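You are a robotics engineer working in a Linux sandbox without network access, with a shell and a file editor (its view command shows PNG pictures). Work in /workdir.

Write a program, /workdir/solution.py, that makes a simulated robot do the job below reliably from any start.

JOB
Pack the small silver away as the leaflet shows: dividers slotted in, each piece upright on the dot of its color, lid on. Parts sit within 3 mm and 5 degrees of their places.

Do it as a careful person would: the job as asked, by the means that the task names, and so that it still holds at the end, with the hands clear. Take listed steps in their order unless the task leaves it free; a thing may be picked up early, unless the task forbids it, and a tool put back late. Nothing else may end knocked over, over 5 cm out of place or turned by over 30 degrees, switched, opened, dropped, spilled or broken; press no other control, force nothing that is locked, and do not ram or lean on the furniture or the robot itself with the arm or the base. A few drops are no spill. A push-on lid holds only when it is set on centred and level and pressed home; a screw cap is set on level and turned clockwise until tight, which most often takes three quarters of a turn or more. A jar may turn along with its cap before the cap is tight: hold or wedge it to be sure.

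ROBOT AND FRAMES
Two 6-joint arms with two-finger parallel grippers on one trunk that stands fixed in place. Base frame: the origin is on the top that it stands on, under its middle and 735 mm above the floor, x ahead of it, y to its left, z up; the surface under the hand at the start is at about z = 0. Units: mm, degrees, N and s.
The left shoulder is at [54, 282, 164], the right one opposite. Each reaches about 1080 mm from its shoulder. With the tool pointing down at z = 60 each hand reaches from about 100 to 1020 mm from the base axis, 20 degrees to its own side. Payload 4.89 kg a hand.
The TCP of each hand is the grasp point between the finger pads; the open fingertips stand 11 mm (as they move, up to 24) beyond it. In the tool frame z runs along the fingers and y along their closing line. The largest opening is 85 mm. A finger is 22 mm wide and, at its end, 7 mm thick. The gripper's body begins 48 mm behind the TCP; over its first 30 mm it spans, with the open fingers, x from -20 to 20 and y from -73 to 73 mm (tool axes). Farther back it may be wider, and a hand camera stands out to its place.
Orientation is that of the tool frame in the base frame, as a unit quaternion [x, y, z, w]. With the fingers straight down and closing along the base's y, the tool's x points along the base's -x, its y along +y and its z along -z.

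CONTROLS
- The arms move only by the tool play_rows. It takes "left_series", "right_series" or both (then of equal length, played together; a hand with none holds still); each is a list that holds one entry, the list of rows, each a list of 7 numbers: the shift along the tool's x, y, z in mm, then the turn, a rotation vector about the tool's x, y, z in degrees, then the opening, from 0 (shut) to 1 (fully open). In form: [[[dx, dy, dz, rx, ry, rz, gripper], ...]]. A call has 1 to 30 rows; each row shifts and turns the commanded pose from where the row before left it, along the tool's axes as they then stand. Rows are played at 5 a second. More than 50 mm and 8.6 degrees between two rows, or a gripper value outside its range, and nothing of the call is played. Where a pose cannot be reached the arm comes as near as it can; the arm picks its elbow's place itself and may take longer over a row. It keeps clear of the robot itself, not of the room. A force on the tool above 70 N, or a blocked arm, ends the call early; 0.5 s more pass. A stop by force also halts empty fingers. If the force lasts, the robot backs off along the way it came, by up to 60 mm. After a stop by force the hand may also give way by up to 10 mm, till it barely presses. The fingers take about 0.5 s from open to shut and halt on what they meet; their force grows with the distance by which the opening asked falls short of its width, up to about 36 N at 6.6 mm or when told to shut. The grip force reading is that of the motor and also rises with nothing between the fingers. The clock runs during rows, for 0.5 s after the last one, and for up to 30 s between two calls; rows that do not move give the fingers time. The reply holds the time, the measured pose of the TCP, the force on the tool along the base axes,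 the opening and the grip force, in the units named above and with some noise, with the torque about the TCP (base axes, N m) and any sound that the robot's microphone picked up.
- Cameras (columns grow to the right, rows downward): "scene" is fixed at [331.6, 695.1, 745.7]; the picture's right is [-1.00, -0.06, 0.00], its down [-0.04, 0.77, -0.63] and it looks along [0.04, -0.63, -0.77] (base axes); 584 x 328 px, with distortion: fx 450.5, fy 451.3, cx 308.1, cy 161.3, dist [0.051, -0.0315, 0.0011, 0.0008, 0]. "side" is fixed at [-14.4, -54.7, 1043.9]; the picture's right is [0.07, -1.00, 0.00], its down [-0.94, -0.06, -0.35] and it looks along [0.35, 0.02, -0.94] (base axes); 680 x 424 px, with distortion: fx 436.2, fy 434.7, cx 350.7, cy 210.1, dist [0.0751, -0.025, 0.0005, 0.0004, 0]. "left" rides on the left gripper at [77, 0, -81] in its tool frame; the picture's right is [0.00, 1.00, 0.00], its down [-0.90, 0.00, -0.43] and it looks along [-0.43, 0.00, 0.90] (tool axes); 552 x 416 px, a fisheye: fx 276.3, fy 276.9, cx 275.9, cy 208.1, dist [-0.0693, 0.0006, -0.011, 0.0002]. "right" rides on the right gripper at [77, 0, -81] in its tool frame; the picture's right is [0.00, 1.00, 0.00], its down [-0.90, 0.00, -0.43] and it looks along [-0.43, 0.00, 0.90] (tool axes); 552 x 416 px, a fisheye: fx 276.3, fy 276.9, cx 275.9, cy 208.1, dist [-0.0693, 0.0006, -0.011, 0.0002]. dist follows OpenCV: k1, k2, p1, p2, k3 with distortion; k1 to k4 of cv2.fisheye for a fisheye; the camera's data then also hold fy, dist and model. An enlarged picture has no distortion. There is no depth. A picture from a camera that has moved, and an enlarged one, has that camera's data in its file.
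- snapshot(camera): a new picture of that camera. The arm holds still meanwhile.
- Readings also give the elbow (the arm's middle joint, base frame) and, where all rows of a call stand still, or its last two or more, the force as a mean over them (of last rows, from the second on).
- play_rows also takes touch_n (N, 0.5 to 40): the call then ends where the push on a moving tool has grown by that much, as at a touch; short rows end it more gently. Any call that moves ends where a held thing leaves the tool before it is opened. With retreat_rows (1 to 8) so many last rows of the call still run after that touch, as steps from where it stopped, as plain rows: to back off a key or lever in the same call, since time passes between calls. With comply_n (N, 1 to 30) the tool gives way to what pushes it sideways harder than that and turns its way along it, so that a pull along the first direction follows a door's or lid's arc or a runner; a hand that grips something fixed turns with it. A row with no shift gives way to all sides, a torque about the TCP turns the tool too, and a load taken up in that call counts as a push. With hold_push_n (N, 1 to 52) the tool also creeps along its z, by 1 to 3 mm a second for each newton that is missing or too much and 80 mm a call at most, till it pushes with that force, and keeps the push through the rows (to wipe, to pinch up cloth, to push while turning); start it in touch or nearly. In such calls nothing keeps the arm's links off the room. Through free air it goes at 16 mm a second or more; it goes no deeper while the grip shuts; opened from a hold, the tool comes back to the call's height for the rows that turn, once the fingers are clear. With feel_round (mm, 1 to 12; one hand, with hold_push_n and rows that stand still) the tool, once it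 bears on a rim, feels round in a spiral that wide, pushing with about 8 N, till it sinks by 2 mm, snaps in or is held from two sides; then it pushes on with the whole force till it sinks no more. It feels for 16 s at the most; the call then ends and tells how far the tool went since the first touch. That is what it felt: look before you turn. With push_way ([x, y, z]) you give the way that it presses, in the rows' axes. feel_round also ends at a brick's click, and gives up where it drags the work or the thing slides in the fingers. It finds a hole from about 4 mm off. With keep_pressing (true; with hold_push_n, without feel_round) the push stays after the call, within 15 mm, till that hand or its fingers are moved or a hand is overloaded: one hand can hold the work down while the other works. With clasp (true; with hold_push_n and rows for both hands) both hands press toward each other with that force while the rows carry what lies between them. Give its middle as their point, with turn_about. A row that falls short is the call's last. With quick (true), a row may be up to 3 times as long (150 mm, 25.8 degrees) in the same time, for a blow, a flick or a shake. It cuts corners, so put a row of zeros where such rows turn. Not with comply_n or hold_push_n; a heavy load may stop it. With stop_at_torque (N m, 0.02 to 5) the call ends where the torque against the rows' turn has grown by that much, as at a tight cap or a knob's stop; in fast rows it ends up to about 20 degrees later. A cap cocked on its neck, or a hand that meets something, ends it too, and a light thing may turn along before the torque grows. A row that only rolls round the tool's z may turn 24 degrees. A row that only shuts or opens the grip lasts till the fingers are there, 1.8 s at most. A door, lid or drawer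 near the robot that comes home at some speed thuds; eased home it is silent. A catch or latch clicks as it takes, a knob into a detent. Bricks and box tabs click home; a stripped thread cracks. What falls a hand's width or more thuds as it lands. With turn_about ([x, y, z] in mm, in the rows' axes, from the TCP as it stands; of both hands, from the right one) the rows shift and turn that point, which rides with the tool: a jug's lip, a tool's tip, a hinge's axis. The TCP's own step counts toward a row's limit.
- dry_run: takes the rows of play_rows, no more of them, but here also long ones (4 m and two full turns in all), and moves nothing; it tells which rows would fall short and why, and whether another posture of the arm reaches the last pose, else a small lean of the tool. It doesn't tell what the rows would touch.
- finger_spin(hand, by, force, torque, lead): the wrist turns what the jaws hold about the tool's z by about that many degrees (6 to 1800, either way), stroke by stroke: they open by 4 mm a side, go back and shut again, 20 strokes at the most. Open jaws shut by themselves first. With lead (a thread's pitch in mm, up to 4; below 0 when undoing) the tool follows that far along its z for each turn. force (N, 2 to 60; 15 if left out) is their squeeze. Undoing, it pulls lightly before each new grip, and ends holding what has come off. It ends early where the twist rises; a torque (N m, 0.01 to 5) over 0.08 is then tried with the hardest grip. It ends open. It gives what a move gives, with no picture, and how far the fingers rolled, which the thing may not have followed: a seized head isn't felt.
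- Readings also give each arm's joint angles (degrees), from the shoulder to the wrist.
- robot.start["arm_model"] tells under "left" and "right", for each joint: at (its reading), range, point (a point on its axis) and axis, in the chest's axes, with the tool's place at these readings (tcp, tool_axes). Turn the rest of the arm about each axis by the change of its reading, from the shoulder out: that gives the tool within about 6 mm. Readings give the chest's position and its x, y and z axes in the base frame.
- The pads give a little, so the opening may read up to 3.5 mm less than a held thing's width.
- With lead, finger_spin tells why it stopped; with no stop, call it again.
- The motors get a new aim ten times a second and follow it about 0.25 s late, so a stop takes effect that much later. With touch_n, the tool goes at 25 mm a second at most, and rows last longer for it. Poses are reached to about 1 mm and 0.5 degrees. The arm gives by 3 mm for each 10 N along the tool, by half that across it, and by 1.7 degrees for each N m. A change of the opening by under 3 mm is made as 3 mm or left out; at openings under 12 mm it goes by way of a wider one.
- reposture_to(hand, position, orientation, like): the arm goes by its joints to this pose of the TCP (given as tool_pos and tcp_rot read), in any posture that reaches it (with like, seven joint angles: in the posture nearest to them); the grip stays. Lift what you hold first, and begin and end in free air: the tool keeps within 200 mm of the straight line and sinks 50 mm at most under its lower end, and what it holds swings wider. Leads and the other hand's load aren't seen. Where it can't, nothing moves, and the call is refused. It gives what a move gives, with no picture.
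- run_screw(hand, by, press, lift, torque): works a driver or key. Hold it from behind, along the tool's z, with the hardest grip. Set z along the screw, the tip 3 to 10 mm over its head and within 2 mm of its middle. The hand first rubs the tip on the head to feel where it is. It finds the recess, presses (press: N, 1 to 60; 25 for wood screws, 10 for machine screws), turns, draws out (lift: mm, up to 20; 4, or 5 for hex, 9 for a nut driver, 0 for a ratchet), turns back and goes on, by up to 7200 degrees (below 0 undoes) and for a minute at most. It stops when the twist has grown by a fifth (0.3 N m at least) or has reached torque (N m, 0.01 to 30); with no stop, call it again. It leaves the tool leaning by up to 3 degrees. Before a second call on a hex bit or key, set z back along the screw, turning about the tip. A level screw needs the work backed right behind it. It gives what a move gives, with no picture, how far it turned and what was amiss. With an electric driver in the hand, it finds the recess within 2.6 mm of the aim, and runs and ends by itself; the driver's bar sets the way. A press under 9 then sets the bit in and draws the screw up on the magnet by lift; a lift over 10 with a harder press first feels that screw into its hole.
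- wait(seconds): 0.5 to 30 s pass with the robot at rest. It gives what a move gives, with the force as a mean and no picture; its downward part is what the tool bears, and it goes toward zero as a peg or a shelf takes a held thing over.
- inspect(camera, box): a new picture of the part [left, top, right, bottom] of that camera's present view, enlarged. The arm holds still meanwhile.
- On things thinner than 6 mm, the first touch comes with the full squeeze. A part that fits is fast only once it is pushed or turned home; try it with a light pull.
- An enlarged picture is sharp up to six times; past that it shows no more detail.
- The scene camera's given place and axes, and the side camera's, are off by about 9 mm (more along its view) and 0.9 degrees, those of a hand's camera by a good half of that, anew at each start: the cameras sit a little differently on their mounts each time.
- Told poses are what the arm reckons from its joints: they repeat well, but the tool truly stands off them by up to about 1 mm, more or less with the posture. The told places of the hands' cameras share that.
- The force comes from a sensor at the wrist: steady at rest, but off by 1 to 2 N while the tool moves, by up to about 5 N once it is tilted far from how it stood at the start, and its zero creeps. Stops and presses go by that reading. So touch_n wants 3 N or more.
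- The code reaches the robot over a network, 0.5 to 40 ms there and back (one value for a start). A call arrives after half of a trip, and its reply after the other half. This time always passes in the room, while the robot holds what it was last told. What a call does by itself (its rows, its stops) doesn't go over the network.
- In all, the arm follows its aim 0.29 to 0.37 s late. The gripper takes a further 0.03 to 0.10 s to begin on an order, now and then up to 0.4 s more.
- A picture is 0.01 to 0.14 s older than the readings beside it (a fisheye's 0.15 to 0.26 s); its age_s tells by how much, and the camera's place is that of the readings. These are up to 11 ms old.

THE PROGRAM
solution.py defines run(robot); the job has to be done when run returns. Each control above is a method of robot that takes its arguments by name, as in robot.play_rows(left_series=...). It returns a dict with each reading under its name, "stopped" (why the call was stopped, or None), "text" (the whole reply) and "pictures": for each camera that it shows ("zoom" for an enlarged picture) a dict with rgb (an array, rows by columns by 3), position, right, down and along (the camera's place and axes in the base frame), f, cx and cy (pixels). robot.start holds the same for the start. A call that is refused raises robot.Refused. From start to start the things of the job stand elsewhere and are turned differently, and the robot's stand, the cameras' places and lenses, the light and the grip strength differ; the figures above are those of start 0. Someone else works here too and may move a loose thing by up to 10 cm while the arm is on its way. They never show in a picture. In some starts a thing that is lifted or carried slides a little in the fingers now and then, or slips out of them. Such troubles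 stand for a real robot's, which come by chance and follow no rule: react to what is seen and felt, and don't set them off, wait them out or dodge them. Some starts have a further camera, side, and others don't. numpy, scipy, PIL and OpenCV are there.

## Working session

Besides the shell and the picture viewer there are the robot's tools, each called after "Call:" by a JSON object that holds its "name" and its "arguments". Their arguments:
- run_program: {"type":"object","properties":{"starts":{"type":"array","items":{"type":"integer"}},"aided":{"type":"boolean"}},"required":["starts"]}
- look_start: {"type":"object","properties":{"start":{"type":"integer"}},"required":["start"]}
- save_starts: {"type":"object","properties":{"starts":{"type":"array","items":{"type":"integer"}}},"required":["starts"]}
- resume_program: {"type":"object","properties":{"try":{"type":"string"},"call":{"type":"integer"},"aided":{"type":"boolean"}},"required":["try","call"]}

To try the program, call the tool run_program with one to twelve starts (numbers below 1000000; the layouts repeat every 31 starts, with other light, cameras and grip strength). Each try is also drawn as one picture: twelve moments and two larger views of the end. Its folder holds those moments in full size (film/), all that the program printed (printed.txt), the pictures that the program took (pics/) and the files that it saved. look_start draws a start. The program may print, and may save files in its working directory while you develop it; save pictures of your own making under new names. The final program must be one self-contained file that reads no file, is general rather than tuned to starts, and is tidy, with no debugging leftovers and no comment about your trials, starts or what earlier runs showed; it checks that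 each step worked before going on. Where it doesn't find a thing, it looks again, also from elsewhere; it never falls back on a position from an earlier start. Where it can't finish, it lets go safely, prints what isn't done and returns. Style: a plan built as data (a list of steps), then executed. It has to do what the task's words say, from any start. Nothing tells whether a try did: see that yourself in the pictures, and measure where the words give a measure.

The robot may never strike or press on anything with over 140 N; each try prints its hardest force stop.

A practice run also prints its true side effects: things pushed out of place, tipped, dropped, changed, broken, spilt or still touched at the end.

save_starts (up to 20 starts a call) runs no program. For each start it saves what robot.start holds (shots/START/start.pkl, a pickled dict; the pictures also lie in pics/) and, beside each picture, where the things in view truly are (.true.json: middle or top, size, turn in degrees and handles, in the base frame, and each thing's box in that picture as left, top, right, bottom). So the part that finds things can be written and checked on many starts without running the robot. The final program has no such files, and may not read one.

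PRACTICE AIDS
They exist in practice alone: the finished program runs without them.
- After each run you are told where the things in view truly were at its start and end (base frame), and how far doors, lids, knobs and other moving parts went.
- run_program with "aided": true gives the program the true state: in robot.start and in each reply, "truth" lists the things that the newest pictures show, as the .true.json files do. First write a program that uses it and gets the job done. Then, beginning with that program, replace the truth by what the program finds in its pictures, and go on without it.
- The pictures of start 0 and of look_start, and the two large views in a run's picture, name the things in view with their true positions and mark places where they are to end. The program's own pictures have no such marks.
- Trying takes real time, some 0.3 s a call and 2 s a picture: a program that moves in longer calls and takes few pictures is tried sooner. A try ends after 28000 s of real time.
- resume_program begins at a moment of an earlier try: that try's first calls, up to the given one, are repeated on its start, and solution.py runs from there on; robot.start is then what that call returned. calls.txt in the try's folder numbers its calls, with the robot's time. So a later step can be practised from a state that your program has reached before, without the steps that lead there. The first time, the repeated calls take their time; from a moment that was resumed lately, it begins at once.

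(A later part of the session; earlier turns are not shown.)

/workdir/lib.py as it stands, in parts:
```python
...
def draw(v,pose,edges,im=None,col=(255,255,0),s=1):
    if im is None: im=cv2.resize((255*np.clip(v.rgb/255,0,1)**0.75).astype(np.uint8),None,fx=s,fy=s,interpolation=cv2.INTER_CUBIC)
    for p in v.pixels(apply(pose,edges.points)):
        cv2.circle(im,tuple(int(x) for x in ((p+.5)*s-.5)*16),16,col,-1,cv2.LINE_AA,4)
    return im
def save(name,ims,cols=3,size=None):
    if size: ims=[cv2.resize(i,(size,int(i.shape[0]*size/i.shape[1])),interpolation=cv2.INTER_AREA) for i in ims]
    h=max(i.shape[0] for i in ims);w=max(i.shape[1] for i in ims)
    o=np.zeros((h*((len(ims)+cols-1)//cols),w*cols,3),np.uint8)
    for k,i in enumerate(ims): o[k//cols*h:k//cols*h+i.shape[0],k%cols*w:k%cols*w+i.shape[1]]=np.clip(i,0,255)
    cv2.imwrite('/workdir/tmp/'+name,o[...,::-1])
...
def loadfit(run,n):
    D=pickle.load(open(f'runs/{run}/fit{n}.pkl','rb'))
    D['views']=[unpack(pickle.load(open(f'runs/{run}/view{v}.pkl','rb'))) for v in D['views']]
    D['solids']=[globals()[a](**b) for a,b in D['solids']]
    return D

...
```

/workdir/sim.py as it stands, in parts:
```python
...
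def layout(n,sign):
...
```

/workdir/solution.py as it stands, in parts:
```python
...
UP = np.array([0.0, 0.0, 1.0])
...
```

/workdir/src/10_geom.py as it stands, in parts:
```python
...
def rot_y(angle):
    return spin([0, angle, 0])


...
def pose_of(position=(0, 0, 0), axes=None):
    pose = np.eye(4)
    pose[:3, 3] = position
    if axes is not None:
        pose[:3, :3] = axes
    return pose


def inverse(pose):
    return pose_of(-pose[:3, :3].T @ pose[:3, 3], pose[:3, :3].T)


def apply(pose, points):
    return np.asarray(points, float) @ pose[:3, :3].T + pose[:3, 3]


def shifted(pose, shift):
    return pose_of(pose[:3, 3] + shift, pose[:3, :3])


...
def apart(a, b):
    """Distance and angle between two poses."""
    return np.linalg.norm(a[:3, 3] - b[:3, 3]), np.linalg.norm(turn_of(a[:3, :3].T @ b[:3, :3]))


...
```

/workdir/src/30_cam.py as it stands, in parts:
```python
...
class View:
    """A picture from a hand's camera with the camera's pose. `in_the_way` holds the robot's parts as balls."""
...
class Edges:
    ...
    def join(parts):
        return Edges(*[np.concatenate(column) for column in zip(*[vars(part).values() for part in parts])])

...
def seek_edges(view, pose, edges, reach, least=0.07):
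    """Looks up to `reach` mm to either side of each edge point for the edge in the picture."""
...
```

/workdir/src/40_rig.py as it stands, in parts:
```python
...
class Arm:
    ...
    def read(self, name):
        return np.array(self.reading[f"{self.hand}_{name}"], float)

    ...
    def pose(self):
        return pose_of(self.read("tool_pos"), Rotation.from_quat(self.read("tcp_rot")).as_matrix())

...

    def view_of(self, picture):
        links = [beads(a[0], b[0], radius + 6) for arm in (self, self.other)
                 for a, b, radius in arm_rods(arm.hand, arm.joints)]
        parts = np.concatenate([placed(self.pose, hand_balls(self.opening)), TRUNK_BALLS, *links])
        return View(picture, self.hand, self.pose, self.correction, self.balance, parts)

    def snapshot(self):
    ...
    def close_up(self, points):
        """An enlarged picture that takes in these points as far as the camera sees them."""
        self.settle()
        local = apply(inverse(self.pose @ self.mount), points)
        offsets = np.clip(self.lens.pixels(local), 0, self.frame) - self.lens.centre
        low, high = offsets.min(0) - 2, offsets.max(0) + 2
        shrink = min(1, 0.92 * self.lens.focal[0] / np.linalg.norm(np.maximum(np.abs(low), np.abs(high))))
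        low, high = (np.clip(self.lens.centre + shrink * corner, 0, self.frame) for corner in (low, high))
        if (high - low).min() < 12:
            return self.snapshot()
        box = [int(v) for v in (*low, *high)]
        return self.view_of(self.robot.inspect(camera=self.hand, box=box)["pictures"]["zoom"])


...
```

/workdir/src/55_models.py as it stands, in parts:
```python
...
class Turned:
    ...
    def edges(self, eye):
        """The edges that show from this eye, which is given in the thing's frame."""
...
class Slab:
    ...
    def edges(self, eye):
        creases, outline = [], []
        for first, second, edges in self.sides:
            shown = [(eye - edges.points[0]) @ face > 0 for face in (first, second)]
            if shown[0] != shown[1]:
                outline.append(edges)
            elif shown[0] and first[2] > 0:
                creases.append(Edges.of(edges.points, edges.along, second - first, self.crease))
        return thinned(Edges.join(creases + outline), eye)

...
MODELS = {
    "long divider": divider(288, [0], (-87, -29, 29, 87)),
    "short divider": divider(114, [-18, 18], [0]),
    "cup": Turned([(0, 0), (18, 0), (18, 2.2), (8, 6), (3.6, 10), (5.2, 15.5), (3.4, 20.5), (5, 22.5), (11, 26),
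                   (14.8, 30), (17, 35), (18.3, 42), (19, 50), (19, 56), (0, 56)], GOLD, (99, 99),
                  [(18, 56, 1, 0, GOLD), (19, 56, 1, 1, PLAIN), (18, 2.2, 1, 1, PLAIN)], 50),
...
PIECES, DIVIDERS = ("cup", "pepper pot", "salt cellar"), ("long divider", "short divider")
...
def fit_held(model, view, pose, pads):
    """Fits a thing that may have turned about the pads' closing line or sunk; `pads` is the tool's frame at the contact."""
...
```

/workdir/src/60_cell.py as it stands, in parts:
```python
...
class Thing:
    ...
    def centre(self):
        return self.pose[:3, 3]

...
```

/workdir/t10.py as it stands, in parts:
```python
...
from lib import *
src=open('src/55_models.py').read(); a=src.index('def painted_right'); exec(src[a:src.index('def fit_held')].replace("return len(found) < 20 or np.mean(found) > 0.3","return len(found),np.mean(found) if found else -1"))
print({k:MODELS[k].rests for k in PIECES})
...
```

```bash
cd /workdir && cat src/70_hands.py src/80_job.py
```

```text
# ---------------------------------------------------------------- moving things

FINGER_PLAY = 13.0
LEAST_GAP = 1.5


@dataclass
class Way:
    """How a hand gets to a thing in this pose and away again: shifts of the tool, from the grasp up to free air."""
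    hand: str
    pose: np.ndarray
    shifts: list
    cost: float


@dataclass
class Move:
    grasp: Grasp
    fetch: Way
    goals: list
    cost: float


def way_points(shifts, stride=7.0):
    return np.concatenate([np.linspace(a, b, 2 + int(np.linalg.norm(b - a) / stride))[1:] for a, b in zip(shifts, shifts[1:])])


def crowding(gap, comfort):
    """A cost that grows as a gap shrinks below what is comfortable."""
    return np.where(gap < LEAST_GAP, np.inf, 10 * np.maximum(1 - gap / comfort, 0) ** 2)


class Handler(Cell):
    """Picks things up and sets them down."""

    def __init__(self, robot):
        super().__init__(robot)
        self.held, self.grasp, self.origin = None, None, None
        self.exit, self.ruled_out, self.vouched_for = [], [], []

    # ------------------------------------------------------------ planning

    def pose_costs(self, hand, tools, balls, load, solids):
        """How awkward it is for the arm to take up each of these tool poses."""
        joints = solve_joints(hand, tools, POSTURE)
        fine = ~np.isnan(joints).any(1) & (np.abs(joints[:, 4] - 90) < 68) & (np.abs(joints[:, 5]) < 166)
        costs = np.full(len(tools), np.inf)
        if fine.any():
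            joints, centres = joints[fine], balls_at(tools[fine], balls)
            near = [solid for solid in solids if solid.distance(tools[0, :3, 3]) < 330]
            links = gap_to(self.high_solids()[1:], *rod_balls(arm_rods(hand, joints)[4:], 5))
            costs[fine] = (crowding(gap_to(near, centres, balls[:, 3]), 11) + crowding(links - 8, 25) / 3
                           + crowding(gap_to([TABLE_TOP, self.mat], centres, balls[:, 3]), 5) / 2
                           + crowding(own_gap(hand, joints, PARKED, load), 25) / 3)
        return costs

    def ways_out(self, thing, pose, tool, balls):
        """Shifts that take the hand above the clutter: straight up or, for a piece, first a little aside."""
        lowest = (apply(tool, balls[:, :3])[:, 2] - balls[:, 3]).min()
        rise = max(CLUTTER_TOP + 8 - min(lowest, pose[2, 3] - thing.model.lowest(pose[:3, :3])), 45)
        ahead = np.cross(tool[:3, 1], UP)
        asides = [-32 * tool[:3, 2], 35 * ahead, -35 * ahead] if thing.kind in PIECES else []
        return [[0 * UP, rise * UP]] + [[0 * UP, 4 * UP, 4 * UP + aside, aside * (1, 1, 0) + rise * UP] for aside in asides]

    def best_way(self, hand, thing, poses, grasp, limit=np.inf):
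        """The best way for this grasp on a thing in one of the poses, or None if none costs less than the limit."""
        model, solids = thing.model, self.solids(thing)
        poses = np.concatenate([pose @ model.symmetries for pose in poses])
        tools = poses @ grasp.tool
        fine = (np.abs(tools[:, 2, 1]) < 0.4) & (tools[:, 2, 2] < -0.2)
        for other_hand, tool in self.ruled_out:
            fine &= (other_hand != hand) | (np.abs(tools - tool)[:, :3] / (0.2, 0.2, 0.2, 15) > 1).any((1, 2))
        poses, tools = poses[fine], tools[fine]
        balls, load = hand_balls(grasp.width + FINGER_PLAY), placed(inverse(grasp.tool), model.balls)
        start = self.arms[hand].joints if hand == self.hand else READY
        effort = (np.degrees(np.arccos(np.clip(-tools[:, 2, 2], -1, 1))) / 28) ** 2 + 12 * tools[:, 2, 1] ** 2
        effort += np.nan_to_num(np.abs(solve_joints(hand, tools, POSTURE) - start)[:, 5]) / 250
        at_grasp, best = effort + self.pose_costs(hand, tools, balls, load, solids), None
        for k in np.argsort(at_grasp)[:10]:
            for shifts in self.ways_out(thing, poses[k], tools[k], balls):
                if at_grasp[k] + 0.4 * (len(shifts) - 2) >= limit:
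                    break
                path = np.array([shifted(tools[k], shift) for shift in way_points(shifts)])
                cost = max(at_grasp[k], effort[k] + self.pose_costs(hand, path, balls, load, solids).max())
                cost += 0.4 * (len(shifts) - 2)
                if thing.kind in PIECES and cost < limit:
                    brush = gap_to(model.solids(poses[k]), balls_at(path, balls), balls[:, 3]).min()
                    scrape = gap_to(solids + [self.mat] * (len(shifts) > 2), balls_at(path[1:], load), load[:, 3]).min()
                    cost += crowding(brush, 4.5) + crowding(max(scrape + 3, LEAST_GAP), 8)
                if cost < limit:
                    best, limit = Way(hand, poses[k], shifts, cost), cost
        return best

    def plan_move(self, thing, goals, limit):
        """The cheapest move below the limit that takes a thing to one of the goal poses, or None."""
        best = None
        for hand in self.hands() if goals else ():
            change = 1.0 * (hand != self.hand)
            for grasp in thing.model.grasps:
                fetch = self.best_way(hand, thing, [thing.pose], grasp, limit - change)
                bring = fetch and self.best_way(hand, thing, goals, grasp, limit - change - fetch.cost)
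                if bring:
                    limit = change + fetch.cost + bring.cost
                    best = Move(grasp, fetch, goals, limit)
        return best

    def spare_places(self, thing, turns):
        """Poses for a piece, turned in these ways, on the roomiest free spots of the mat."""
        spots = TABLE.places(MAT_Z + 12)[::8, ::8].reshape(-1, 3)
        inside = -Block(self.mat.pose, (*self.mat.size[:2], 999)).distance(spots)
        room = np.min([gap_to(self.solids(thing), spots[:, None], 0), gap_to(self.holders, spots[:, None], 25),
                       gap_to([Block(self.box, (*BOX_INSIDE, 99))], spots[:, None], 0), 1.5 * inside], 0)
        chosen = []
        for k in np.argsort(-room):
            if room[k] > 36 and len(chosen) < 3 and all(np.linalg.norm(spots[k] - spot) > 70 for spot in chosen):
                chosen.append(spots[k])
        return [pose_of((*spot[:2], MAT_Z + thing.model.lowest(turn)), turn) for spot in chosen for turn in turns]

    def next_move(self, thing, goal):
        """A move to the goal or, where that is awkward, to a place from which the piece can be taken better."""
        best = self.plan_move(thing, [goal], 45)
        if thing.kind in PIECES and (best is None or best.cost > 8):
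            best = self.plan_move(thing, self.spare_places(thing, [LEVEL]), best.cost - 7 if best else 45) or best
        if thing.kind in PIECES and (best is None or best.cost > 25):
            lying = [pose for pose in self.spare_places(thing, attitudes((90, 45))) if self.easy_from(thing, pose)]
            best = self.plan_move(thing, lying, best.cost - 14 if best else 45) or best
        return best

    def easy_from(self, thing, pose):
        """Whether a piece that lay like this could be stood up without trouble."""
        grasps = [grasp for grasp in thing.model.grasps if 0.6 < -grasp.tool[2, 2] < 0.8]
        return any(self.best_way(hand, thing, [pose], grasp, 8) for hand in self.hands() for grasp in grasps)

    # ------------------------------------------------------------ looking out

    def confirm(self, thing):
        """Looks for a resting thing from where the hand is, and refits its place if it is small enough to show whole."""
        views = [self.arm.close_up(thing.corners(8))]
        pose, share = fit_model(thing.model, views, thing.pose, (3, 3, 0, 0, 0, 2), (4, 2, 1.2, 0.8), self.solids(thing), LEVEL)
        if thing.model.radius > 100:
            return share > 0.2 and apart(pose, thing.pose)[0] < 4.5
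        thing.pose = pose if share > 0.35 else thing.pose
        return share > 0.35

    def check_neighbours(self, target):
        """Makes sure that the pieces round the target still are where they were."""
        view = self.arm.snapshot()
        for thing in list(self.things):
            near = thing.kind in PIECES and np.linalg.norm(thing.centre - target.centre) < 190
            if near and thing.home is None and thing not in self.vouched_for and not self.shows(view, thing):
                self.vouched_for.append(thing)
                if not self.examine(thing):
                    self.lose(thing)
                return False
        return True

    def shows(self, view, thing):
        """False if the view has a clear sight of a piece's place and the piece is not to be seen there."""
        points = ball_points(thing.centre, 20)
        if (view.sees(points) & clear_sight(view.eye, points, self.solids(thing))).mean() < 0.7:
            return True
        level = thing.centre[2] - thing.model.lowest(thing.pose[:3, :3])
        return search_pose(thing.model, [view], thing.centre, [level], [thing.pose[:3, :3]], 6)[0] > 0.1

    def check_hold(self):
        """Looks how the held thing sits in the fingers. A divider shows only its edge, so it is just looked for."""
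        arm, thing = self.arm, self.held
        arm.settle()
        thing.pose = arm.pose @ inverse(self.grasp.tool)
        view, pads = arm.close_up(thing.corners(14)), pose_of(apply(thing.pose, self.grasp.contact), arm.pose[:3, :3])
        if thing.kind in DIVIDERS:
            return fit_model(thing.model, [view], thing.pose, (0, 0.3, 0, 0, 0, 0), (1.2,), axes=pads[:3, :3], tinted=False)[1] > 0.3
        pose, share = fit_held(thing.model, view, thing.pose, pads)
        if share > 0.35:
            thing.pose, self.grasp = pose, Grasp(inverse(pose) @ arm.pose, apply(inverse(pose), pads[:3, 3]), self.grasp.width)
        return share > 0.35

    # ------------------------------------------------------------ the moves

    def enter(self, route):
        """Follows tool poses down from free air. Gives False if the hand or its load touches something."""
        poses = [pose for a, b in zip([self.arm.aim, *route], route) for pose in line(a, b, 5)]
        if not self.arm.can_follow(poses):
            self.ruled_out.append((self.hand, route[-1]))
            raise Trouble(f"the {self.hand} arm can't get down there")
        self.exit = route[::-1]
        if self.arm.play(poses, touch_n=5):
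            return False
        self.arm.go_exactly(route[-1])
        return True

    def leave(self):
        """Takes the hand back up the way it came."""
        arm = self.arm
        while len(self.exit) > 1 and self.exit[0][2, 3] < arm.aim[2, 3] + 1:
            self.exit.pop(0)
        route = [pose_of(pose[:3, 3], arm.aim[:3, :3]) for pose in self.exit]
        if route:
            arm.play([pose for a, b in zip([arm.aim, *route], route) for pose in line(a, b, 7)])
        self.exit = []

    def pick(self, thing, grasp, way):
        arm = self.use(way.hand)
        arm.set_jaw(grasp.width + FINGER_PLAY)
        thing.pose, self.vouched_for = way.pose, [thing]
        for _ in range(6):
            self.use(way.hand).set_jaw(grasp.width + FINGER_PLAY)
            self.travel(shifted(thing.pose @ grasp.tool, way.shifts[-1]))
            if self.check_neighbours(thing):
                break
        if not self.confirm(thing):
            raise Trouble(f"the {thing.kind} is no longer there")
        if not self.enter([shifted(thing.pose @ grasp.tool, shift) for shift in way.shifts[::-1]]):
            raise Trouble(f"something is in the way to the {thing.kind}")
        if not self.confirm(thing) or apart(thing.pose @ grasp.tool, arm.pose)[0] > 3:
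            raise Trouble(f"the {thing.kind} is not between the fingers")
        tool = inverse(thing.pose) @ arm.pose
        if not grasp.width - 5 < arm.grip(0) < grasp.width + 2.5:
            arm.grip(grasp.width + FINGER_PLAY)
            raise Trouble(f"the fingers missed the {thing.kind}")
        squared = grasp.tool[:3, :3] @ rot_y(turn_of(grasp.tool[:3, :3].T @ tool[:3, :3])[1])
        centred = tool[:3, 3] - (tool[:3, 3] - grasp.tool[:3, 3]) @ squared[:, 1] * squared[:, 1]
        self.held, self.grasp, self.origin, thing.home = thing, replace(grasp, tool=pose_of(centred, squared)), thing.pose, None
        self.leave()

    def bring(self, goals):
        """Carries the held thing to above one of the goal poses; gives the way down."""
        way = self.best_way(self.hand, self.held, goals, self.grasp)
        if way is None:
            raise Trouble(f"no way to set the {self.held.kind} down")
        load = placed(inverse(self.grasp.tool), self.held.model.balls)
        self.travel(shifted(way.pose @ self.grasp.tool, way.shifts[-1]), load=load, without=self.held, stride=30)
        return way

    def lower(self, goal, way):
        """Lowers the held thing till it rests on something; gives how far above the goal that is."""
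        arm, tool = self.arm, goal @ self.grasp.tool
        free = 4 if self.held.kind in PIECES else 34
        if self.enter([shifted(tool, shift) for shift in way.shifts[:0:-1] if shift[2] > free] + [shifted(tool, free * UP)]):
            arm.slide(shifted(tool, -5 * UP), stride=1 if self.held.kind in PIECES else 1.5, touch_n=5)
        return arm.pose[2, 3] - tool[2, 3]

    def press_home(self, goal):
        """Presses a divider or the lid to its seat, feeling about where it has caught; gives how far above the goal it ends."""
        arm, tool = self.arm, goal @ self.grasp.tool
        force, sway = (28, 1.0) if self.held.kind == "lid" else (14, 0.4)
        for width in (0, 1.5, 3):
            if width:
                turns = np.linspace(0, 4 * np.pi, 28)
                offsets = width * np.sin(turns / 4)[:, None] * np.c_[np.cos(turns), sway * np.sin(turns), 0 * turns]
                start = pose_of((*tool[:2, 3], arm.aim[2, 3]), tool[:3, :3])
                arm.play([shifted(start, goal[:3, :3] @ offset) for offset in offsets], hold_push_n=7)
            arm.play([arm.aim] * 8, hold_push_n=force)
            if arm.pose[2, 3] - tool[2, 3] < 1.5:
                break
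        return arm.pose[2, 3] - tool[2, 3]

    def let_go(self):
        self.held.pose = self.arm.pose @ inverse(self.grasp.tool)
        self.arm.grip(self.grasp.width + FINGER_PLAY)
        self.held = None
        self.leave()

    def put(self, goals, home=None):
        """Sets the held thing down in one of the goal poses; `home` is given if that is its place in the box."""
        arm, thing = self.arm, self.held
        for _ in range(3):
            way, before = self.bring(goals), self.grasp
            if not self.check_hold():
                raise Trouble(f"the {thing.kind} does not sit in the fingers as it should")
            if (np.array(apart(before.tool, self.grasp.tool)) < (4, 5)).all():
                break
        goal = way.pose
        if home is not None and thing.kind in DIVIDERS:
            goal = self.box_in(arm.close_up(apply(self.box, RIM_EDGES.points)), None) @ inverse(self.box) @ goal
        short = self.lower(goal, way)
        if thing.kind not in PIECES:
            short = self.press_home(goal)
        if short > (12 if thing.kind in PIECES else 3):
            raise Trouble(f"the {thing.kind} does not go down")
        thing.home = home
        self.let_go()
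        thing.pose = goal if thing.kind in PIECES else thing.pose

    def put_back(self):
        """Gets rid of the held thing: on a free spot, or where it came from."""
        thing = self.held
        self.check_hold()
        goals = [self.origin]
        if thing.kind in PIECES:
            goals += self.spare_places(thing, [LEVEL])
        way = self.bring(goals)
        self.lower(way.pose, way)
        if thing.kind in DIVIDERS:
            self.press_home(way.pose)
        self.let_go()

    def recover(self):
        """After a mishap: brings the hand up and empties it."""
        thing, arm = self.held, self.arm
        if thing is not None:
            thing.pose = arm.pose @ inverse(self.grasp.tool)
            if arm.dropped or arm.opening < self.grasp.width - 9:
                self.held, arm.dropped = None, False
                self.things.remove(thing)
                self.last_seen = thing.centre
        self.leave()
        if self.held is not None:
            self.put_back()


# ---------------------------------------------------------------- the job

ALLOWED_SHIFT, ALLOWED_TURN = 2.0, 3.5
ATTEMPTS = 8


class Packer(Handler):
    """Carries out the steps of the plan."""

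    def __init__(self, robot):
        super().__init__(robot)
        self.filled = {}

    def home_of(self, kind, number):
        """A place in the box's frame."""
        middle = MODELS[kind].height / 2 * UP
        if kind in PIECES:
            return pose_of([dot for dot, taker in zip(DOTS, self.dot_kinds) if taker == kind][number] + middle)
        if kind == "short divider":
            return pose_of((0, 58 * (number - 1.5), 0) + middle)
        return pose_of(middle - (kind == "lid") * UP, rot_z(-90))

    def in_place(self, thing, home):
        goal = self.box @ home
        if thing.kind in PIECES:
            turn = thing.tilt
        else:
            turn = min(apart(goal @ symmetry, thing.pose)[1] for symmetry in Slab.symmetries)
        return apart(goal, thing.pose)[0] < ALLOWED_SHIFT and turn < ALLOWED_TURN

    def choose(self, kind, home):
        """The thing to put in this place: the one that is there already, else the nearest."""
        free = [thing for thing in self.things if thing.kind == kind and (thing.home is None or np.allclose(thing.home, home))]
        return min(free, key=lambda thing: apart(thing.pose, self.box @ home)[0] + 300 * (thing.tilt > 8) * (thing.centre[2] < 40))

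    def pack(self, kind, number):
        """Gets a thing of this kind into its place and sees that it is there."""
        home = self.home_of(kind, number)
        self.filled[kind, number] = home
        self.find_missing()
        thing = self.choose(kind, home)
        for _ in range(5):
            if not self.examine(thing):
                self.lose(thing)
            if self.in_place(thing, home):
                thing.home = home
                return
            move = self.next_move(thing, self.box @ home)
            if move is None:
                raise Trouble(f"no way to take the {kind}")
            self.pick(thing, move.grasp, move.fetch)
            if apart(move.goals[0], self.box @ home)[0] < 5:
                self.put([self.box @ home], home)
            else:
                self.put(move.goals)
        raise Trouble(f"the {kind} does not stay in its place")

    def check_contents(self):
        """Looks at everything in the box once more and puts right what is not in its place."""
        wrong = []
        for side in (-1, 1):
            corners = apply(self.box, rectangle_edges(62, 78, 25).points + (0, 72 * side, 0))
            views = self.look(corners, 250, (14, 26), 3)
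            for (kind, number), home in self.filled.items():
                thing = self.choose(kind, home)
                if side * (home[1, 3] + 1) > 0 and not (self.measure(thing, views) and self.in_place(thing, home)):
                    wrong.append((kind, number))
        for kind, number in wrong:
            self.pack(kind, number)

    def clear_hands(self):
        for hand in self.hands():
            self.arms[hand].set_jaw(FULL_OPENING)
            if np.abs(self.arms[hand].joints - PARKED).max() > 3:
                self.swing(self.arms[hand], READY)

    def carry_out(self, step):
        """Tries a step till it works; gives False if it does not."""
        for _ in range(ATTEMPTS):
            try:
                if self.hand:
                    self.recover()
                step.action(self, *step.details)
                return True
            except (Trouble, self.robot.Refused) as trouble:
                print(f"{step.name}: {trouble}")
        return False


@dataclass
class Step:
    name: str
    action: callable
    details: tuple = ()


def make_plan():
    """The steps in the leaflet's order."""
    def packing(*kinds):
        return [Step(f"pack {kind} {number + 1} of {COUNTS[kind]}", Packer.pack, (kind, number))
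                for kind in kinds for number in range(COUNTS[kind])]

    return [Step("find the box and the things", Packer.get_to_know),
            *packing(*DIVIDERS, *PIECES),
            Step("check the box's contents", Packer.check_contents),
            *packing("lid"),
            Step("take the hands away", Packer.clear_hands)]


def run(robot):
    packer, plan = Packer(robot), make_plan()
    for k, step in enumerate(plan):
        if not packer.carry_out(step):
            packer.carry_out(plan[-1])
            print("Not done: " + "; ".join(left.name for left in plan[k:-1] or plan[k:]))
            return
    print("The box is packed and its lid is on.")
```

```bash
cd /workdir && cat dev_common.py dev.py sim.py lib.py rs.py seg.sh vf.py
```

```text
import pickle, time
np.set_printoptions(precision=2,suppress=True,linewidth=170)
def pack(v):
    return dict(hand=v.hand,tool=v.tool,corr=v.correction,lens=(v.lens.focal,v.lens.centre,v.lens.fisheye),jpg=cv2.imencode('.jpg',np.clip(v.rgb,0,255).astype(np.uint8),[cv2.IMWRITE_JPEG_QUALITY,97,cv2.IMWRITE_JPEG_SAMPLING_FACTOR,cv2.IMWRITE_JPEG_SAMPLING_FACTOR_444])[1],fr=cv2.imencode('.png',(v.open_view*255).astype(np.uint8))[1])
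def unpack(d,corr=None):
    if corr is None: corr=d.get('corr',np.zeros(6))
    v=View.__new__(View); v.hand=d['hand']; v.tool=d['tool']; v.lens=Lens(*d['lens'])
    v.rgb=(d['rgb'] if 'rgb' in d else cv2.imdecode(d['jpg'],1)).astype(np.float32); v.open_view=(d['free'] if 'free' in d else cv2.imdecode(d['fr'],0)).astype(np.float32)/255; v.correct(corr); return v
NAME={'cordial cup':'cup','pepper pot':'pepper pot','salt cellar':'salt cellar','storage box lid':'lid','long divider':'long divider','short divider':'short divider'}


# ======== development instrumentation
import sys, os
LOG=open('log.txt','w')
def log(*a): print(*a,file=LOG,flush=True)
class Spy:
    def __init__(s,r): s.r=r; s.start=r.start; s.Refused=r.Refused; s.truth=[]; s.n=0; s.last=None
    def __getattr__(s,name):
        f=getattr(s.r,name)
        def g(**k):
            s.n+=1
            try: o=f(**k)
            except s.Refused as e:
                log('REFUSED',s.n,name,e); raise
            if o.get('pictures') and 'truth' in o: s.truth=o['truth']
            if o.get('stopped') and 'as was asked' not in o['stopped']: print('STOP',s.n,o['stopped']); log('STOP',s.n,o['text'])
            elif 'hold_push_n' in k or o.get('stopped'):
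                h='left' if 'left_series' in k else 'right'
                log('   call',s.n,{a:b for a,b in k.items() if 'series' not in a},'pos',o[h+'_tool_pos'],'F',o[h+'_wrist_force'],'T',o[h+'_torque'],'touch' if o.get('stopped') else '',[l for l in o['text'].split('\n') if 'sound' in l or 'heard' in l])
            elif name=='dry_run' and 'fall short' in o['text']: log('   dry',s.n,o['text'][:300])
            s.last=o
            return o
        return g
def true_of(spy,kind,pos):
    c=[t for t in spy.truth if NAME.get(t['name'])==kind]
    return min(c,key=lambda t:np.linalg.norm(np.array(t['centre'])-pos)) if c else None
def state_of(c):
    return dict(arms={h:dict(correction=a.correction,balance=a.balance,jaw=a.jaw,outlook=a.outlook.astype(np.float16),lens=vars(a.lens),frame=a.frame) for h,a in c.arms.items()},boxes=c.boxes,dots=c.dot_kinds,things=[(t.kind,t.pose,t.home) for t in c.things],leaflet=[vars(s) for s in c.leaflet],mat=c.mat and vars(c.mat),holders=[vars(s) for s in c.holders],hand=c.hand,filled=c.filled,last_seen=c.last_seen,random=c.random)
def restore(c,d):
    for h,a in c.arms.items():
        e=d['arms'][h]; a.correction,a.balance,a.jaw,a.outlook,a.lens,a.frame=e['correction'],e['balance'],e['jaw'],e['outlook'].astype(np.float32),Lens(**e['lens']),e['frame']
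    c.boxes,c.dot_kinds,c.hand,c.filled,c.last_seen,c.random=d['boxes'],d['dots'],d['hand'],d['filled'],d['last_seen'],d['random']
    c.things=[Thing(*t) for t in d['things']]; c.leaflet=[Block(**s) for s in d['leaflet']]; c.mat=Block(**d['mat']); c.holders=[Block(**s) for s in d['holders']]
def instrument(spy):
    g=globals(); fm=g['fit_model']; cnt=[0]; t0=time.time(); seen={}
    def fit(model,views,pose,slack,reaches,solids=(),axes=None,tinted=True):
        p,sh=fm(model,views,pose,slack,reaches,solids,axes,tinted)
        kind=[k for k,m in MODELS.items() if m is model][0]
        t=true_of(spy,kind,p[:3,3]); who=sys._getframe(1).f_code.co_name
        err=f'err={np.round(p[:3,3]-t["centre"]+(12*p[:3,2] if kind=="lid" else 0),1)} ttilt={t.get("tilt")} tyaw={t.get("yaw")}' if t else ''
        cnt[0]+=1
        log(f'  fit{cnt[0]} c{spy.n} {who} {kind} sh={sh:.2f} at={np.round(p[:3,3],1)} moved={np.round(p[:3,3]-pose[:3,3],1)} {apart(p,pose)[1]:.1f}deg tilt={angle_between(p[:3,2],UP):.1f} yaw={yaw_of(p):.1f} {err}')
        for v in views:
            if not hasattr(v,'num'):
                v.num=len(seen); seen[v.num]=1; pickle.dump(pack(v),open(f'view{v.num}.pkl','wb'))
        pickle.dump(dict(views=[v.num for v in views],kind=kind,pose=pose,out=p,truth=t,solids=[(type(s).__name__,vars(s)) for s in solids],axes=axes,slack=slack,who=who,share=sh),open(f'fit{cnt[0]}.pkl','wb'))
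        return p,sh
    g['fit_model']=fit
    def wrap(cls,name,fmt):
        f=getattr(cls,name)
        def w(self,*a,**k):
            t=time.time(); r=f(self,*a,**k); m=fmt(self,a,r)
            if m: log(f' {name} c{spy.n} {time.time()-t:.1f}s',m)
            return r
        setattr(cls,name,w)
    wrap(Handler,'next_move',lambda s,a,r:f'{a[0].kind} {a[0].centre} tilt {a[0].tilt:.0f} -> '+(f'{r.fetch.hand} cost {r.cost:.1f}/{r.fetch.cost:.1f} slant {angle_between(r.grasp.tool[:3,2],-UP):.0f} legs {len(r.fetch.shifts)} goals {len(r.goals)} {r.goals[0][:3,3]}' if r else 'None'))
    wrap(Handler,'lower',lambda s,a,r:f'short {r:.1f} goal {a[0][:3,3]} {yaw_of(a[0]):.2f}')
    wrap(Handler,'press_home',lambda s,a,r:f'short {r:.1f}')
    wrap(Handler,'pick',lambda s,a,r:f'opening {s.arm.opening} F {s.arm.read("wrist_force")}')
    wrap(Handler,'shows',lambda s,a,r:not r and f'NOT SHOWN {a[1].kind} {a[1].centre}')
    wrap(Handler,'put_back',lambda s,a,r:'done')
    wrap(Cell,'box_in',lambda s,a,r:f'{r[:3,3]-s.box[:3,3]} {yaw_of(r)-yaw_of(s.box):.2f}')
    wrap(Cell,'candidates',lambda s,a,r:f'{a[0]} '+' '.join(f'{t.centre}{t.tilt:.0f}{"!" if u else "?"}' for t,u in r[:8]))
    ts=Cell.take_stock; ks=[0]
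    def take(self,views):
        ks[0]+=1; pickle.dump(dict(views=[pack(v) for v in views],state=state_of(self)),open(f'stock{ks[0]}.pkl','wb')); log(f' stock{ks[0]} c{spy.n}',len(views),self.missing()); ts(self,views)
    Cell.take_stock=take
    rec=Handler.recover
    def recover(self):
        rec(self); pickle.dump(state_of(self),open(f'state{spy.n}.pkl','wb')); log(f' state{spy.n}')
    Handler.recover=recover
    co=Packer.carry_out
    def carry(self,step):
        log('==',step.name,f'c{spy.n} {time.time()-t0:.0f}s'); return co(self,step)
    Packer.carry_out=carry
    pr=print
    def both(*a,**k):
        if 'file' not in k: pr('!!',*a,file=LOG,flush=True)
        pr(*a,**k)
    g['print']=both
final_run=run
def run(robot):
    spy=Spy(robot); instrument(spy)
    if 'RESUME' in globals():
        d=pickle.loads(__import__('base64').b64decode(RESUME[0])); init=Packer.__init__; mp=make_plan
        spy.start=dict(robot.start,pictures={h:robot.snapshot(camera=h)['pictures'][h] for h in HANDS}); spy.n=RESUME[2]+2
        def start(self,r): init(self,r); restore(self,d)
        Packer.__init__=start; globals()['make_plan']=lambda: mp()[RESUME[1]:RESUME[3]]
    final_run(spy)
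from lib import *
import json,sys,time
def layout(n,sign):
    T=[]
    for f in glob.glob(f'shots/{n}/pics/*.true.json'):
        for t in json.load(open(f))['things']:
            if t['name'] in NAME and not any(u['centre']==t['centre'] for u in T): T.append(t)
    c=offline('runs/019_start15/state195.pkl'); lid=[t for t in T if 'lid' in t['name']][0]; o=lid['centre'][1]-47
    d=np.array([0,o,0]); c.boxes={h:shifted(b,d) for h,b in c.boxes.items()}; c.mat=Block(shifted(c.mat.pose,d),c.mat.size)
    c.leaflet=[Block(shifted(b.pose,d),(b.size[0],b.size[1]+100,b.size[2])) for b in c.leaflet]; c.holders=[Block(shifted(b.pose,d),b.size) for b in c.holders]
    c.things=[]; c.filled={}
    for t in T:
        k=NAME[t['name']]; p=np.array(t['centre'],float)
        if k=='lid': c.things.append(Thing(k,pose_of(p-12*UP,rot_z(-90))))
        elif k in PIECES:
            if t['tilt']>60: R=rot_z(t['yaw']+90*sign)@rot_y(t['tilt']); p[2]=MODELS[k].lowest(R)+8*(p[2]>23)
            elif t['tilt']>5:
                e=1e-3; g=np.array([Block(c.mat.pose,(*c.mat.size[:2],999)).distance(p+e*a)-Block(c.mat.pose,(*c.mat.size[:2],999)).distance(p) for a in np.eye(3)]); R=rot_z(np.degrees(np.arctan2(g[1],g[0])))@rot_y(t['tilt'])
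            else: R=np.eye(3)
            c.things.append(Thing(k,pose_of(p,R)))
    for k in DIVIDERS:
        for i in range(COUNTS[k]): h=c.home_of(k,i); c.things.append(Thing(k,c.box@h,h))
    return c,T
def pack(c,k,i,out):
    home=c.home_of(k,i); t=c.choose(k,home)
    for _ in range(6):
        m=c.next_move(t,c.box@home)
        if m is None: out.append(f'NONE {k[:3]}{t.centre[:2].round()} ax{t.pose[:3,2].round(1)}'); c.things.remove(t); return False
        u=getattr(m,'thing',t); c.hand=m.fetch.hand; w=c.best_way(c.hand,u,m.goals,m.grasp); direct=u is t and apart(w.pose,c.box@home)[0]<5
        if m.cost>9 or not direct: out.append(f'{u.kind[:3]}{u.centre[:2].round().astype(int)}t{u.tilt:.0f}{"" if u is t else "(nb)"} {c.hand[0]} s{angle_between(m.grasp.tool[:3,2],-UP):.0f} c{m.cost:.0f}/{m.fetch.cost:.0f}'+('' if direct else f'>t{angle_between(w.pose[:3,2],UP):.0f}'))
        u.pose=levelled(w.pose)
        if direct: t.home=home; return True
    out.append('LOOP'); return False
if __name__=='__main__':
  for n in map(int,sys.argv[1:]):
    for sign in (1,-1):
        c,T=layout(n,sign); out=[]
        if sign<0 and not any(t['tilt']>60 for t in T): continue
        if c.missing(): out.append(f'missing {c.missing()}')
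        for k in PIECES:
            for i in range(COUNTS[k]):
                if any(t.kind==k and t.home is None for t in c.things): pack(c,k,i,out)
        print(n,'+-'[sign<0],'; '.join(out),flush=True)
import glob
exec(''.join(open(f).read() for f in sorted(glob.glob('/workdir/src/*.py'))+['/workdir/dev_common.py']))
def draw(v,pose,edges,im=None,col=(255,255,0),s=1):
    if im is None: im=cv2.resize((255*np.clip(v.rgb/255,0,1)**0.75).astype(np.uint8),None,fx=s,fy=s,interpolation=cv2.INTER_CUBIC)
    for p in v.pixels(apply(pose,edges.points)):
        cv2.circle(im,tuple(int(x) for x in ((p+.5)*s-.5)*16),16,col,-1,cv2.LINE_AA,4)
    return im
def save(name,ims,cols=3,size=None):
    if size: ims=[cv2.resize(i,(size,int(i.shape[0]*size/i.shape[1])),interpolation=cv2.INTER_AREA) for i in ims]
    h=max(i.shape[0] for i in ims);w=max(i.shape[1] for i in ims)
    o=np.zeros((h*((len(ims)+cols-1)//cols),w*cols,3),np.uint8)
    for k,i in enumerate(ims): o[k//cols*h:k//cols*h+i.shape[0],k%cols*w:k%cols*w+i.shape[1]]=np.clip(i,0,255)
    cv2.imwrite('/workdir/tmp/'+name,o[...,::-1])
NAME={'cordial cup':'cup','pepper pot':'pepper pot','salt cellar':'salt cellar','storage box lid':'lid','long divider':'long divider','short divider':'short divider'}
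def wb(v,d):
    v=unpack(v); v.rgb*=np.float32(np.array([200,190,165])/d['floor']*d['floor'].mean()/185); return v

def loadfit(run,n):
    D=pickle.load(open(f'runs/{run}/fit{n}.pkl','rb'))
    D['views']=[unpack(pickle.load(open(f'runs/{run}/view{v}.pkl','rb'))) for v in D['views']]
    D['solids']=[globals()[a](**b) for a,b in D['solids']]
    return D

exec('def restore'+open('/workdir/dev.py').read().split('def restore')[1].split('def instrument')[0])
class FakeArm(Arm):
    def __init__(s,hand): s.hand=hand; s.q=READY.copy()
    joints=property(lambda s:s.q)
def offline(path):
    c=Packer.__new__(Packer); c.arms={h:FakeArm(h) for h in HANDS}; c.ruled_out=[]; c.held=None
    restore(c,pickle.load(open(path,'rb'))); return c
# usage: rs.py run call first_step [last_step]  -> solution.py resumes from that state
import sys,base64,subprocess,pickle
run,call,step=sys.argv[1:4]; last=sys.argv[4] if len(sys.argv)>4 else 'None'
open('tmp/resume.py','w').write(f"RESUME=({base64.b64encode(open(f'runs/{run}/state{call}.pkl','rb').read())!r},{step},{call},{last})\n")
subprocess.run(['./mk.sh','tmp/resume.py'])
#!/bin/bash
# seg.sh run 'from' 'to' : condensed log of a stretch
sed -n "/== $2/,/== $3/p" runs/$1/log.txt | awk '/check_hold|fit_held|<listcomp>/{k=$2; s=$0; sub(/.*sh=/,"",s); v=s+0; if(k!=pk){if(best)print best; print; best="";bv=-1} else if(v>bv){bv=v;best=" best" $0} pk=k; next} {if(best)print best; best=""; pk=""; print}' | grep -vE "^ state|box_in" | sed -E 's/ +/ /g; s/moved=/mv/; s/yaw=/y/g; s/tilt=/t/g' | cut -c1-${4:-170}
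from lib import *
import sys
run=sys.argv[1]; ims=[]
for n in sys.argv[2:]:
    D=pickle.load(open(f'runs/{run}/fit{n}.pkl','rb')); m=MODELS[D['kind']]
    for v in D['views']:
        v=unpack(pickle.load(open(f'runs/{run}/view{v}.pkl','rb'))); s=max(1,int(700/v.rgb.shape[1]))
        im=cv2.resize((255*np.clip(v.rgb/255,0,1)**0.7*(0.6+0.4*v.open_view[...,None])).astype(np.uint8),None,fx=s,fy=s,interpolation=cv2.INTER_CUBIC)
        im=draw(v,D['out'],m.edges(apply(inverse(D['out']),v.eye)),im,(255,255,0),s)
        print(n,v.rgb.shape,v.lens.focal); ims.append(im)
save('a.png',ims,min(3,len(ims)))
```

View /workdir/start0/pics/000_scene.png

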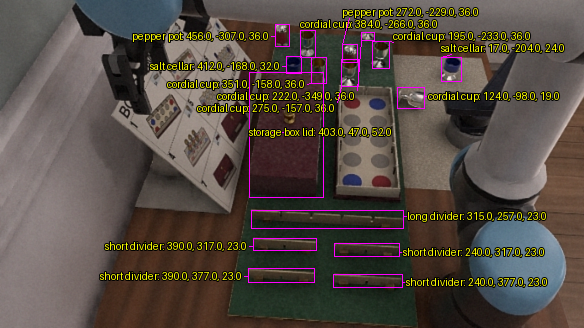

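```bash
cd /workdir && ls runs | tail -14; ls runs/019_start15 | grep -vE "^(fit|view|state|stock)"; ls shots/15/pics; nproc; free -g | head -2; df -h . | tail -1
```

```text
015_start3
016_start3
017_start3
018_start0
018_start12
018_start29
018_start6
019_start10
019_start15
019_start16
019_start25
019_start4
019_start6
020_start16
calls.txt
film
film.png
log.txt
pics
printed.txt
solution.py
000_left.json
000_left.png
000_left.true.json
000_right.json
000_right.png
000_right.true.json
000_scene.json
000_scene.png
000_scene.true.json
000_side.json
000_side.png
000_side.true.json
2
               total        used        free      shared  buff/cache   available
Mem:               3           0           3           0           0           3
/dev/vda        252G  3.8G   78G   5% /
```

```bash
cd /workdir && for r in 018_start0 018_start12 018_start29 019_start6 019_start10 019_start16 019_start25; do echo $r; sed -n "/== pack lid/,/== take/p" runs/$r/log.txt | grep -E "fit_held|check_hold" | head -1 | cut -c1-150; done; n=$(sed -n "/== pack lid/,/== take/p" runs/019_start6/log.txt | grep -E "fit_held" | head -1 | sed -E 's/ *fit([0-9]+).*/\1/'); python3 vf.py 019_start6 $n
```

```text
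018_start0
  fit189 c1252 check_hold lid sh=0.59 at=[237.2  47.4 123.5] moved=[ 2.  -0.  -0.8] 1.2deg tilt=1.1 yaw=-90.1 err=[ 0.9 -0.6 -0.5] ttilt=0 tyaw=-90.0
018_start12
  fit152 c1095 check_hold lid sh=0.73 at=[236.2  46.9 121.9] moved=[ 1.  -0.  -2.5] 2.4deg tilt=2.8 yaw=-89.7 err=[-1.3 -0.1 -2.1] ttilt=1 tyaw=-90.0
018_start29
  fit159 c1023 check_hold lid sh=0.56 at=[234.6  -4.5 125.1] moved=[ 0.1 -0.   0.1] 0.7deg tilt=0.3 yaw=-89.6 err=[-0.4 -0.5  0.1] ttilt=1 tyaw=-90.0
019_start6
  fit408 c1002 fit_held lid sh=0.30 at=[236.3 -52.2 122.6] moved=[ 0.   0.5 -0. ] 0.0deg tilt=0.1 yaw=-90.1 err=[ 1.3  0.8 -0.4] ttilt=0 tyaw=-90.0
019_start10
  fit424 c949 fit_held lid sh=0.39 at=[236.8  49.2 123.4] moved=[0.9 0.8 0.5] 0.0deg tilt=0.3 yaw=-90.2 err=[1.7 1.2 0.4] ttilt=0 tyaw=-91.0
019_start16
  fit397 c967 fit_held lid sh=0.29 at=[236.   47.1 123.1] moved=[ 0.8 -0.  -0.4] 0.0deg tilt=0.3 yaw=-90.3 err=[-1.   0.2  0.1] ttilt=1 tyaw=-91.0
019_start25
  fit357 c877 fit_held lid sh=0.43 at=[235.9  46.5 123.9] moved=[ 0.5 -0.2  0.3] 0.0deg tilt=0.1 yaw=-89.9 err=[ 0.9 -0.5  0.9] ttilt=0 tyaw=-90.0
408 (552, 552, 3) [222.6 222.6]
```

View /workdir/tmp/a.png

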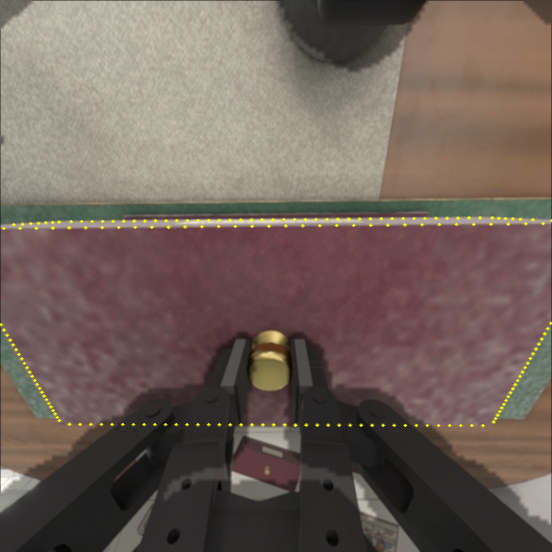

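```bash
cd /workdir && python3 - <<'E'
import re
s=open('src/55_models.py').read()
s=s.replace("""            shown = [(eye - edges.points[0]) @ face > 0 for face in (first, second)]
""","""            sight = eye - edges.points.mean(0)
            shown = [sight @ face > 0.17 * abs(sight @ (first + second - face)) for face in (first, second)]
""")
open('src/55_models.py','w').write(s)
E
cat > t13.py <<'E'
from lib import *
for run,n in (('018_start0',189),('018_start12',152),('018_start29',159),('019_start6',408),('019_start10',424),('019_start16',397),('019_start25',357)):
    D=loadfit(run,n); m=MODELS['lid']; v=D['views'][0]; pose=D['pose']
    pads=pose_of(apply(pose,m.grasps[0].contact),v.tool[:3,:3]); out=[]
    for turn,sink in ((0,0),(4,0),(-4,0),(8,0),(-8,0),(0,3),(0,6)):
        wrong=shifted(pads@pose_of(axes=rot_y(turn))@inverse(pads)@pose,sink*UP)
        p,sh=fit_held(m,v,wrong,pads); foot=(0,0,-32)
        d=apply(p,foot)-apply(pose,foot)
        out.append(f'{sh:.2f} {d[0]:.1f},{d[2]:.1f},{apart(p,pose)[1]:.1f}')
    print(run,' | '.join(out))
E
python3 t13.py
```

```text
018_start0 0.89 1.3,-0.0,0.2 | 0.87 1.3,-0.0,0.2 | 0.87 1.3,-0.0,0.2 | 0.89 1.3,-0.0,0.2 | 0.90 1.3,-0.0,0.2 | 0.90 1.3,-0.0,0.2 | 0.87 1.3,-0.0,0.2
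018_start12 0.61 -0.9,-3.0,2.9 | 0.74 3.0,0.7,0.3 | 0.73 2.6,0.3,0.1 | 0.77 -0.6,-2.7,2.7 | 0.64 10.1,0.5,6.1 | 0.67 9.7,3.4,5.6 | 0.72 8.4,6.4,4.5
018_start29 0.72 1.3,0.5,1.2 | 0.62 -3.1,-3.8,1.8 | 0.55 -5.8,0.3,4.0 | 0.67 0.6,-0.7,0.7 | 0.70 1.1,0.4,1.1 | 0.57 -0.0,3.0,0.0 | 0.62 -0.0,6.0,0.0
019_start6 0.84 0.0,0.5,0.1 | 0.85 -0.0,0.5,0.1 | 0.84 0.0,0.5,0.1 | 0.85 -0.0,0.5,0.1 | 0.84 0.0,0.5,0.1 | 0.85 -0.0,0.5,0.1 | 0.84 -0.0,0.5,0.1
019_start10 0.92 0.2,0.6,0.4 | 0.92 0.2,0.6,0.4 | 0.92 0.2,0.6,0.4 | 0.92 0.2,0.6,0.4 | 0.92 0.2,0.6,0.4 | 0.92 0.2,0.6,0.4 | 0.92 0.2,0.6,0.4
019_start16 0.79 1.3,-0.0,0.7 | 0.77 1.4,-0.0,0.7 | 0.81 1.3,-0.0,0.7 | 0.81 1.4,-0.0,0.7 | 0.79 1.4,-0.0,0.7 | 0.81 1.4,-0.0,0.7 | 0.79 1.4,-0.0,0.7
019_start25 0.66 0.0,0.0,0.0 | 0.85 0.2,0.2,0.3 | 0.85 0.2,0.2,0.3 | 0.85 0.2,0.2,0.3 | 0.85 0.2,0.2,0.3 | 0.85 0.2,0.2,0.3 | 0.85 0.2,0.2,0.3
```

```bash
cd /workdir && cat > t14.py <<'E'
from lib import *
ims=[]
for run,n in (('018_start12',152),('018_start29',159)):
    D=loadfit(run,n); m=MODELS['lid']; v=D['views'][0]; pose=D['pose']
    im=(255*np.clip(v.rgb/255,0,1)**0.7*(0.6+0.4*v.open_view[...,None])).astype(np.uint8)
    s=seek_edges(v,pose,m.edges(apply(inverse(pose),v.eye)),2)
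    im=draw(v,pose,m.edges(apply(inverse(pose),v.eye)),im)
    for p in s.pixels: cv2.circle(im,tuple(int(x) for x in p),1,(0,255,255),-1)
    ims.append(im)
save('a.png',ims,2)
E
python3 t14.py
```

```text
(no output)
```

View /workdir/tmp/a.png

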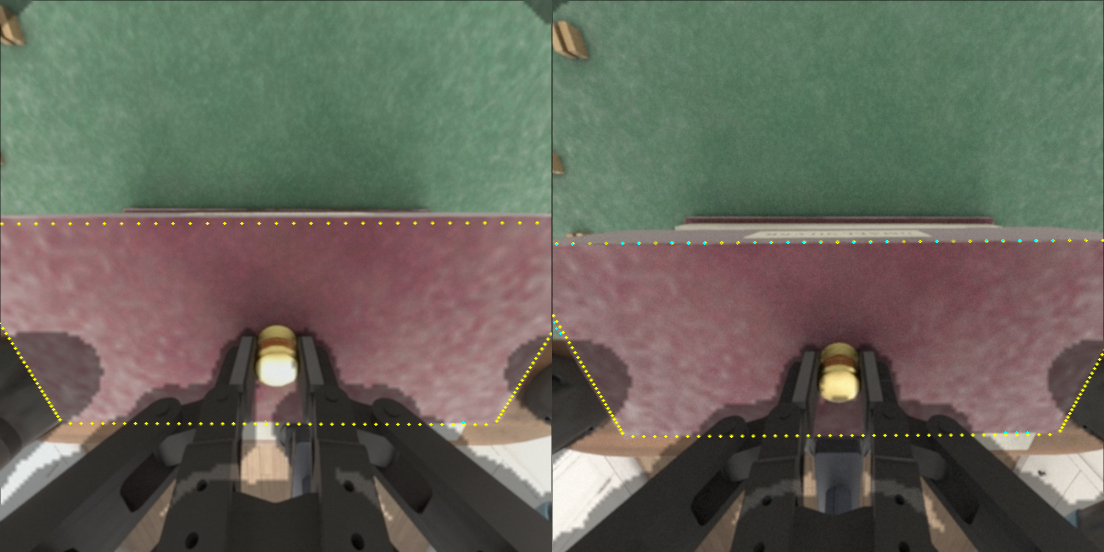

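```bash
cd /workdir && python3 - <<'E'
def sub(path,a,b):
    s=open(path).read(); assert s.count(a)==1,(path,a,s.count(a)); open(path,'w').write(s.replace(a,b))
sub('src/40_rig.py','''    def view_of(self, picture):
''','''    def view_of(self, picture, depth=np.inf):
        """The picture as a view, in which the robot's parts within this depth count as being in the way."""
''')
sub('src/40_rig.py','''        return View(picture, self.hand, self.pose, self.correction, self.balance, parts)
''','''        near = np.linalg.norm(parts[:, :3] - (self.pose @ self.mount)[:3, 3], axis=1) - parts[:, 3] < depth
        return View(picture, self.hand, self.pose, self.correction, self.balance, parts[near])
''')
sub('src/40_rig.py','''        box = [int(v) for v in (*low, *high)]
        return self.view_of(self.robot.inspect(camera=self.hand, box=box)["pictures"]["zoom"])
''','''        picture = self.robot.inspect(camera=self.hand, box=[int(v) for v in (*low, *high)])["pictures"]["zoom"]
        return self.view_of(picture, np.linalg.norm(local, axis=1).max())
''')
E
cat > t15.py <<'E'
from sim import *
for n,sign in ((15,1),(1,-1)):
    c,T=layout(n,sign)
    print(n,[(t.kind[:3],t.centre.round().astype(int).tolist(),t.pose[:3,2].round(1).tolist()) for t in c.things if t.kind in PIECES], c.mat.pose[:3,3], c.mat.size)
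E
python3 t15.py; python3 sim.py 15 1
```

```text
15 [('sal', [217, -244, 32], [0.0, 0.0, 1.0]), ('cup', [81, -92, 28], [0.0, 0.0, 1.0]), ('cup', [428, -327, 36], [0.0, 0.0, 1.0]), ('cup', [351, -158, 36], [0.0, 0.0, 1.0]), ('pep', [139, -225, 32], [-0.3, 0.0, 1.0]), ('pep', [314, -344, 36], [0.0, 0.0, 1.0]), ('cup', [109, -285, 19], [-1.0, 0.2, 0.0]), ('cup', [248, -312, 36], [0.0, 0.0, 1.0]), ('cup', [222, -143, 36], [0.0, 0.0, 1.0]), ('sal', [425, -178, 32], [0.0, 0.0, 1.0])] [316.  48.   0.] (317.99993896484375, 797.9998779296875, 16.0)
1 [('sal', [80, -83, 24], [0.0, 0.0, 1.0]), ('cup', [165, -186, 36], [0.0, 0.0, 1.0]), ('cup', [467, -267, 36], [0.0, 0.0, 1.0]), ('cup', [351, -158, 36], [0.0, 0.0, 1.0]), ('pep', [267, -212, 36], [0.0, 0.0, 1.0]), ('pep', [392, -301, 36], [0.0, 0.0, 1.0]), ('cup', [97, -293, 19], [-1.0, -0.1, 0.0]), ('cup', [273, -308, 36], [0.0, 0.0, 1.0]), ('cup', [212, -288, 36], [0.0, 0.0, 1.0]), ('sal', [429, -158, 32], [0.0, 0.0, 1.0])] [316.  48.   0.] (317.99993896484375, 797.9998779296875, 16.0)
15 + NONE cup[ 109. -285.] ax[-1.   0.2  0. ]
15 - cup[ 109 -285]t89 l s60 c18/10
1 + 
1 - NONE cup[  97. -293.] ax[-1.  -0.1  0. ]
```

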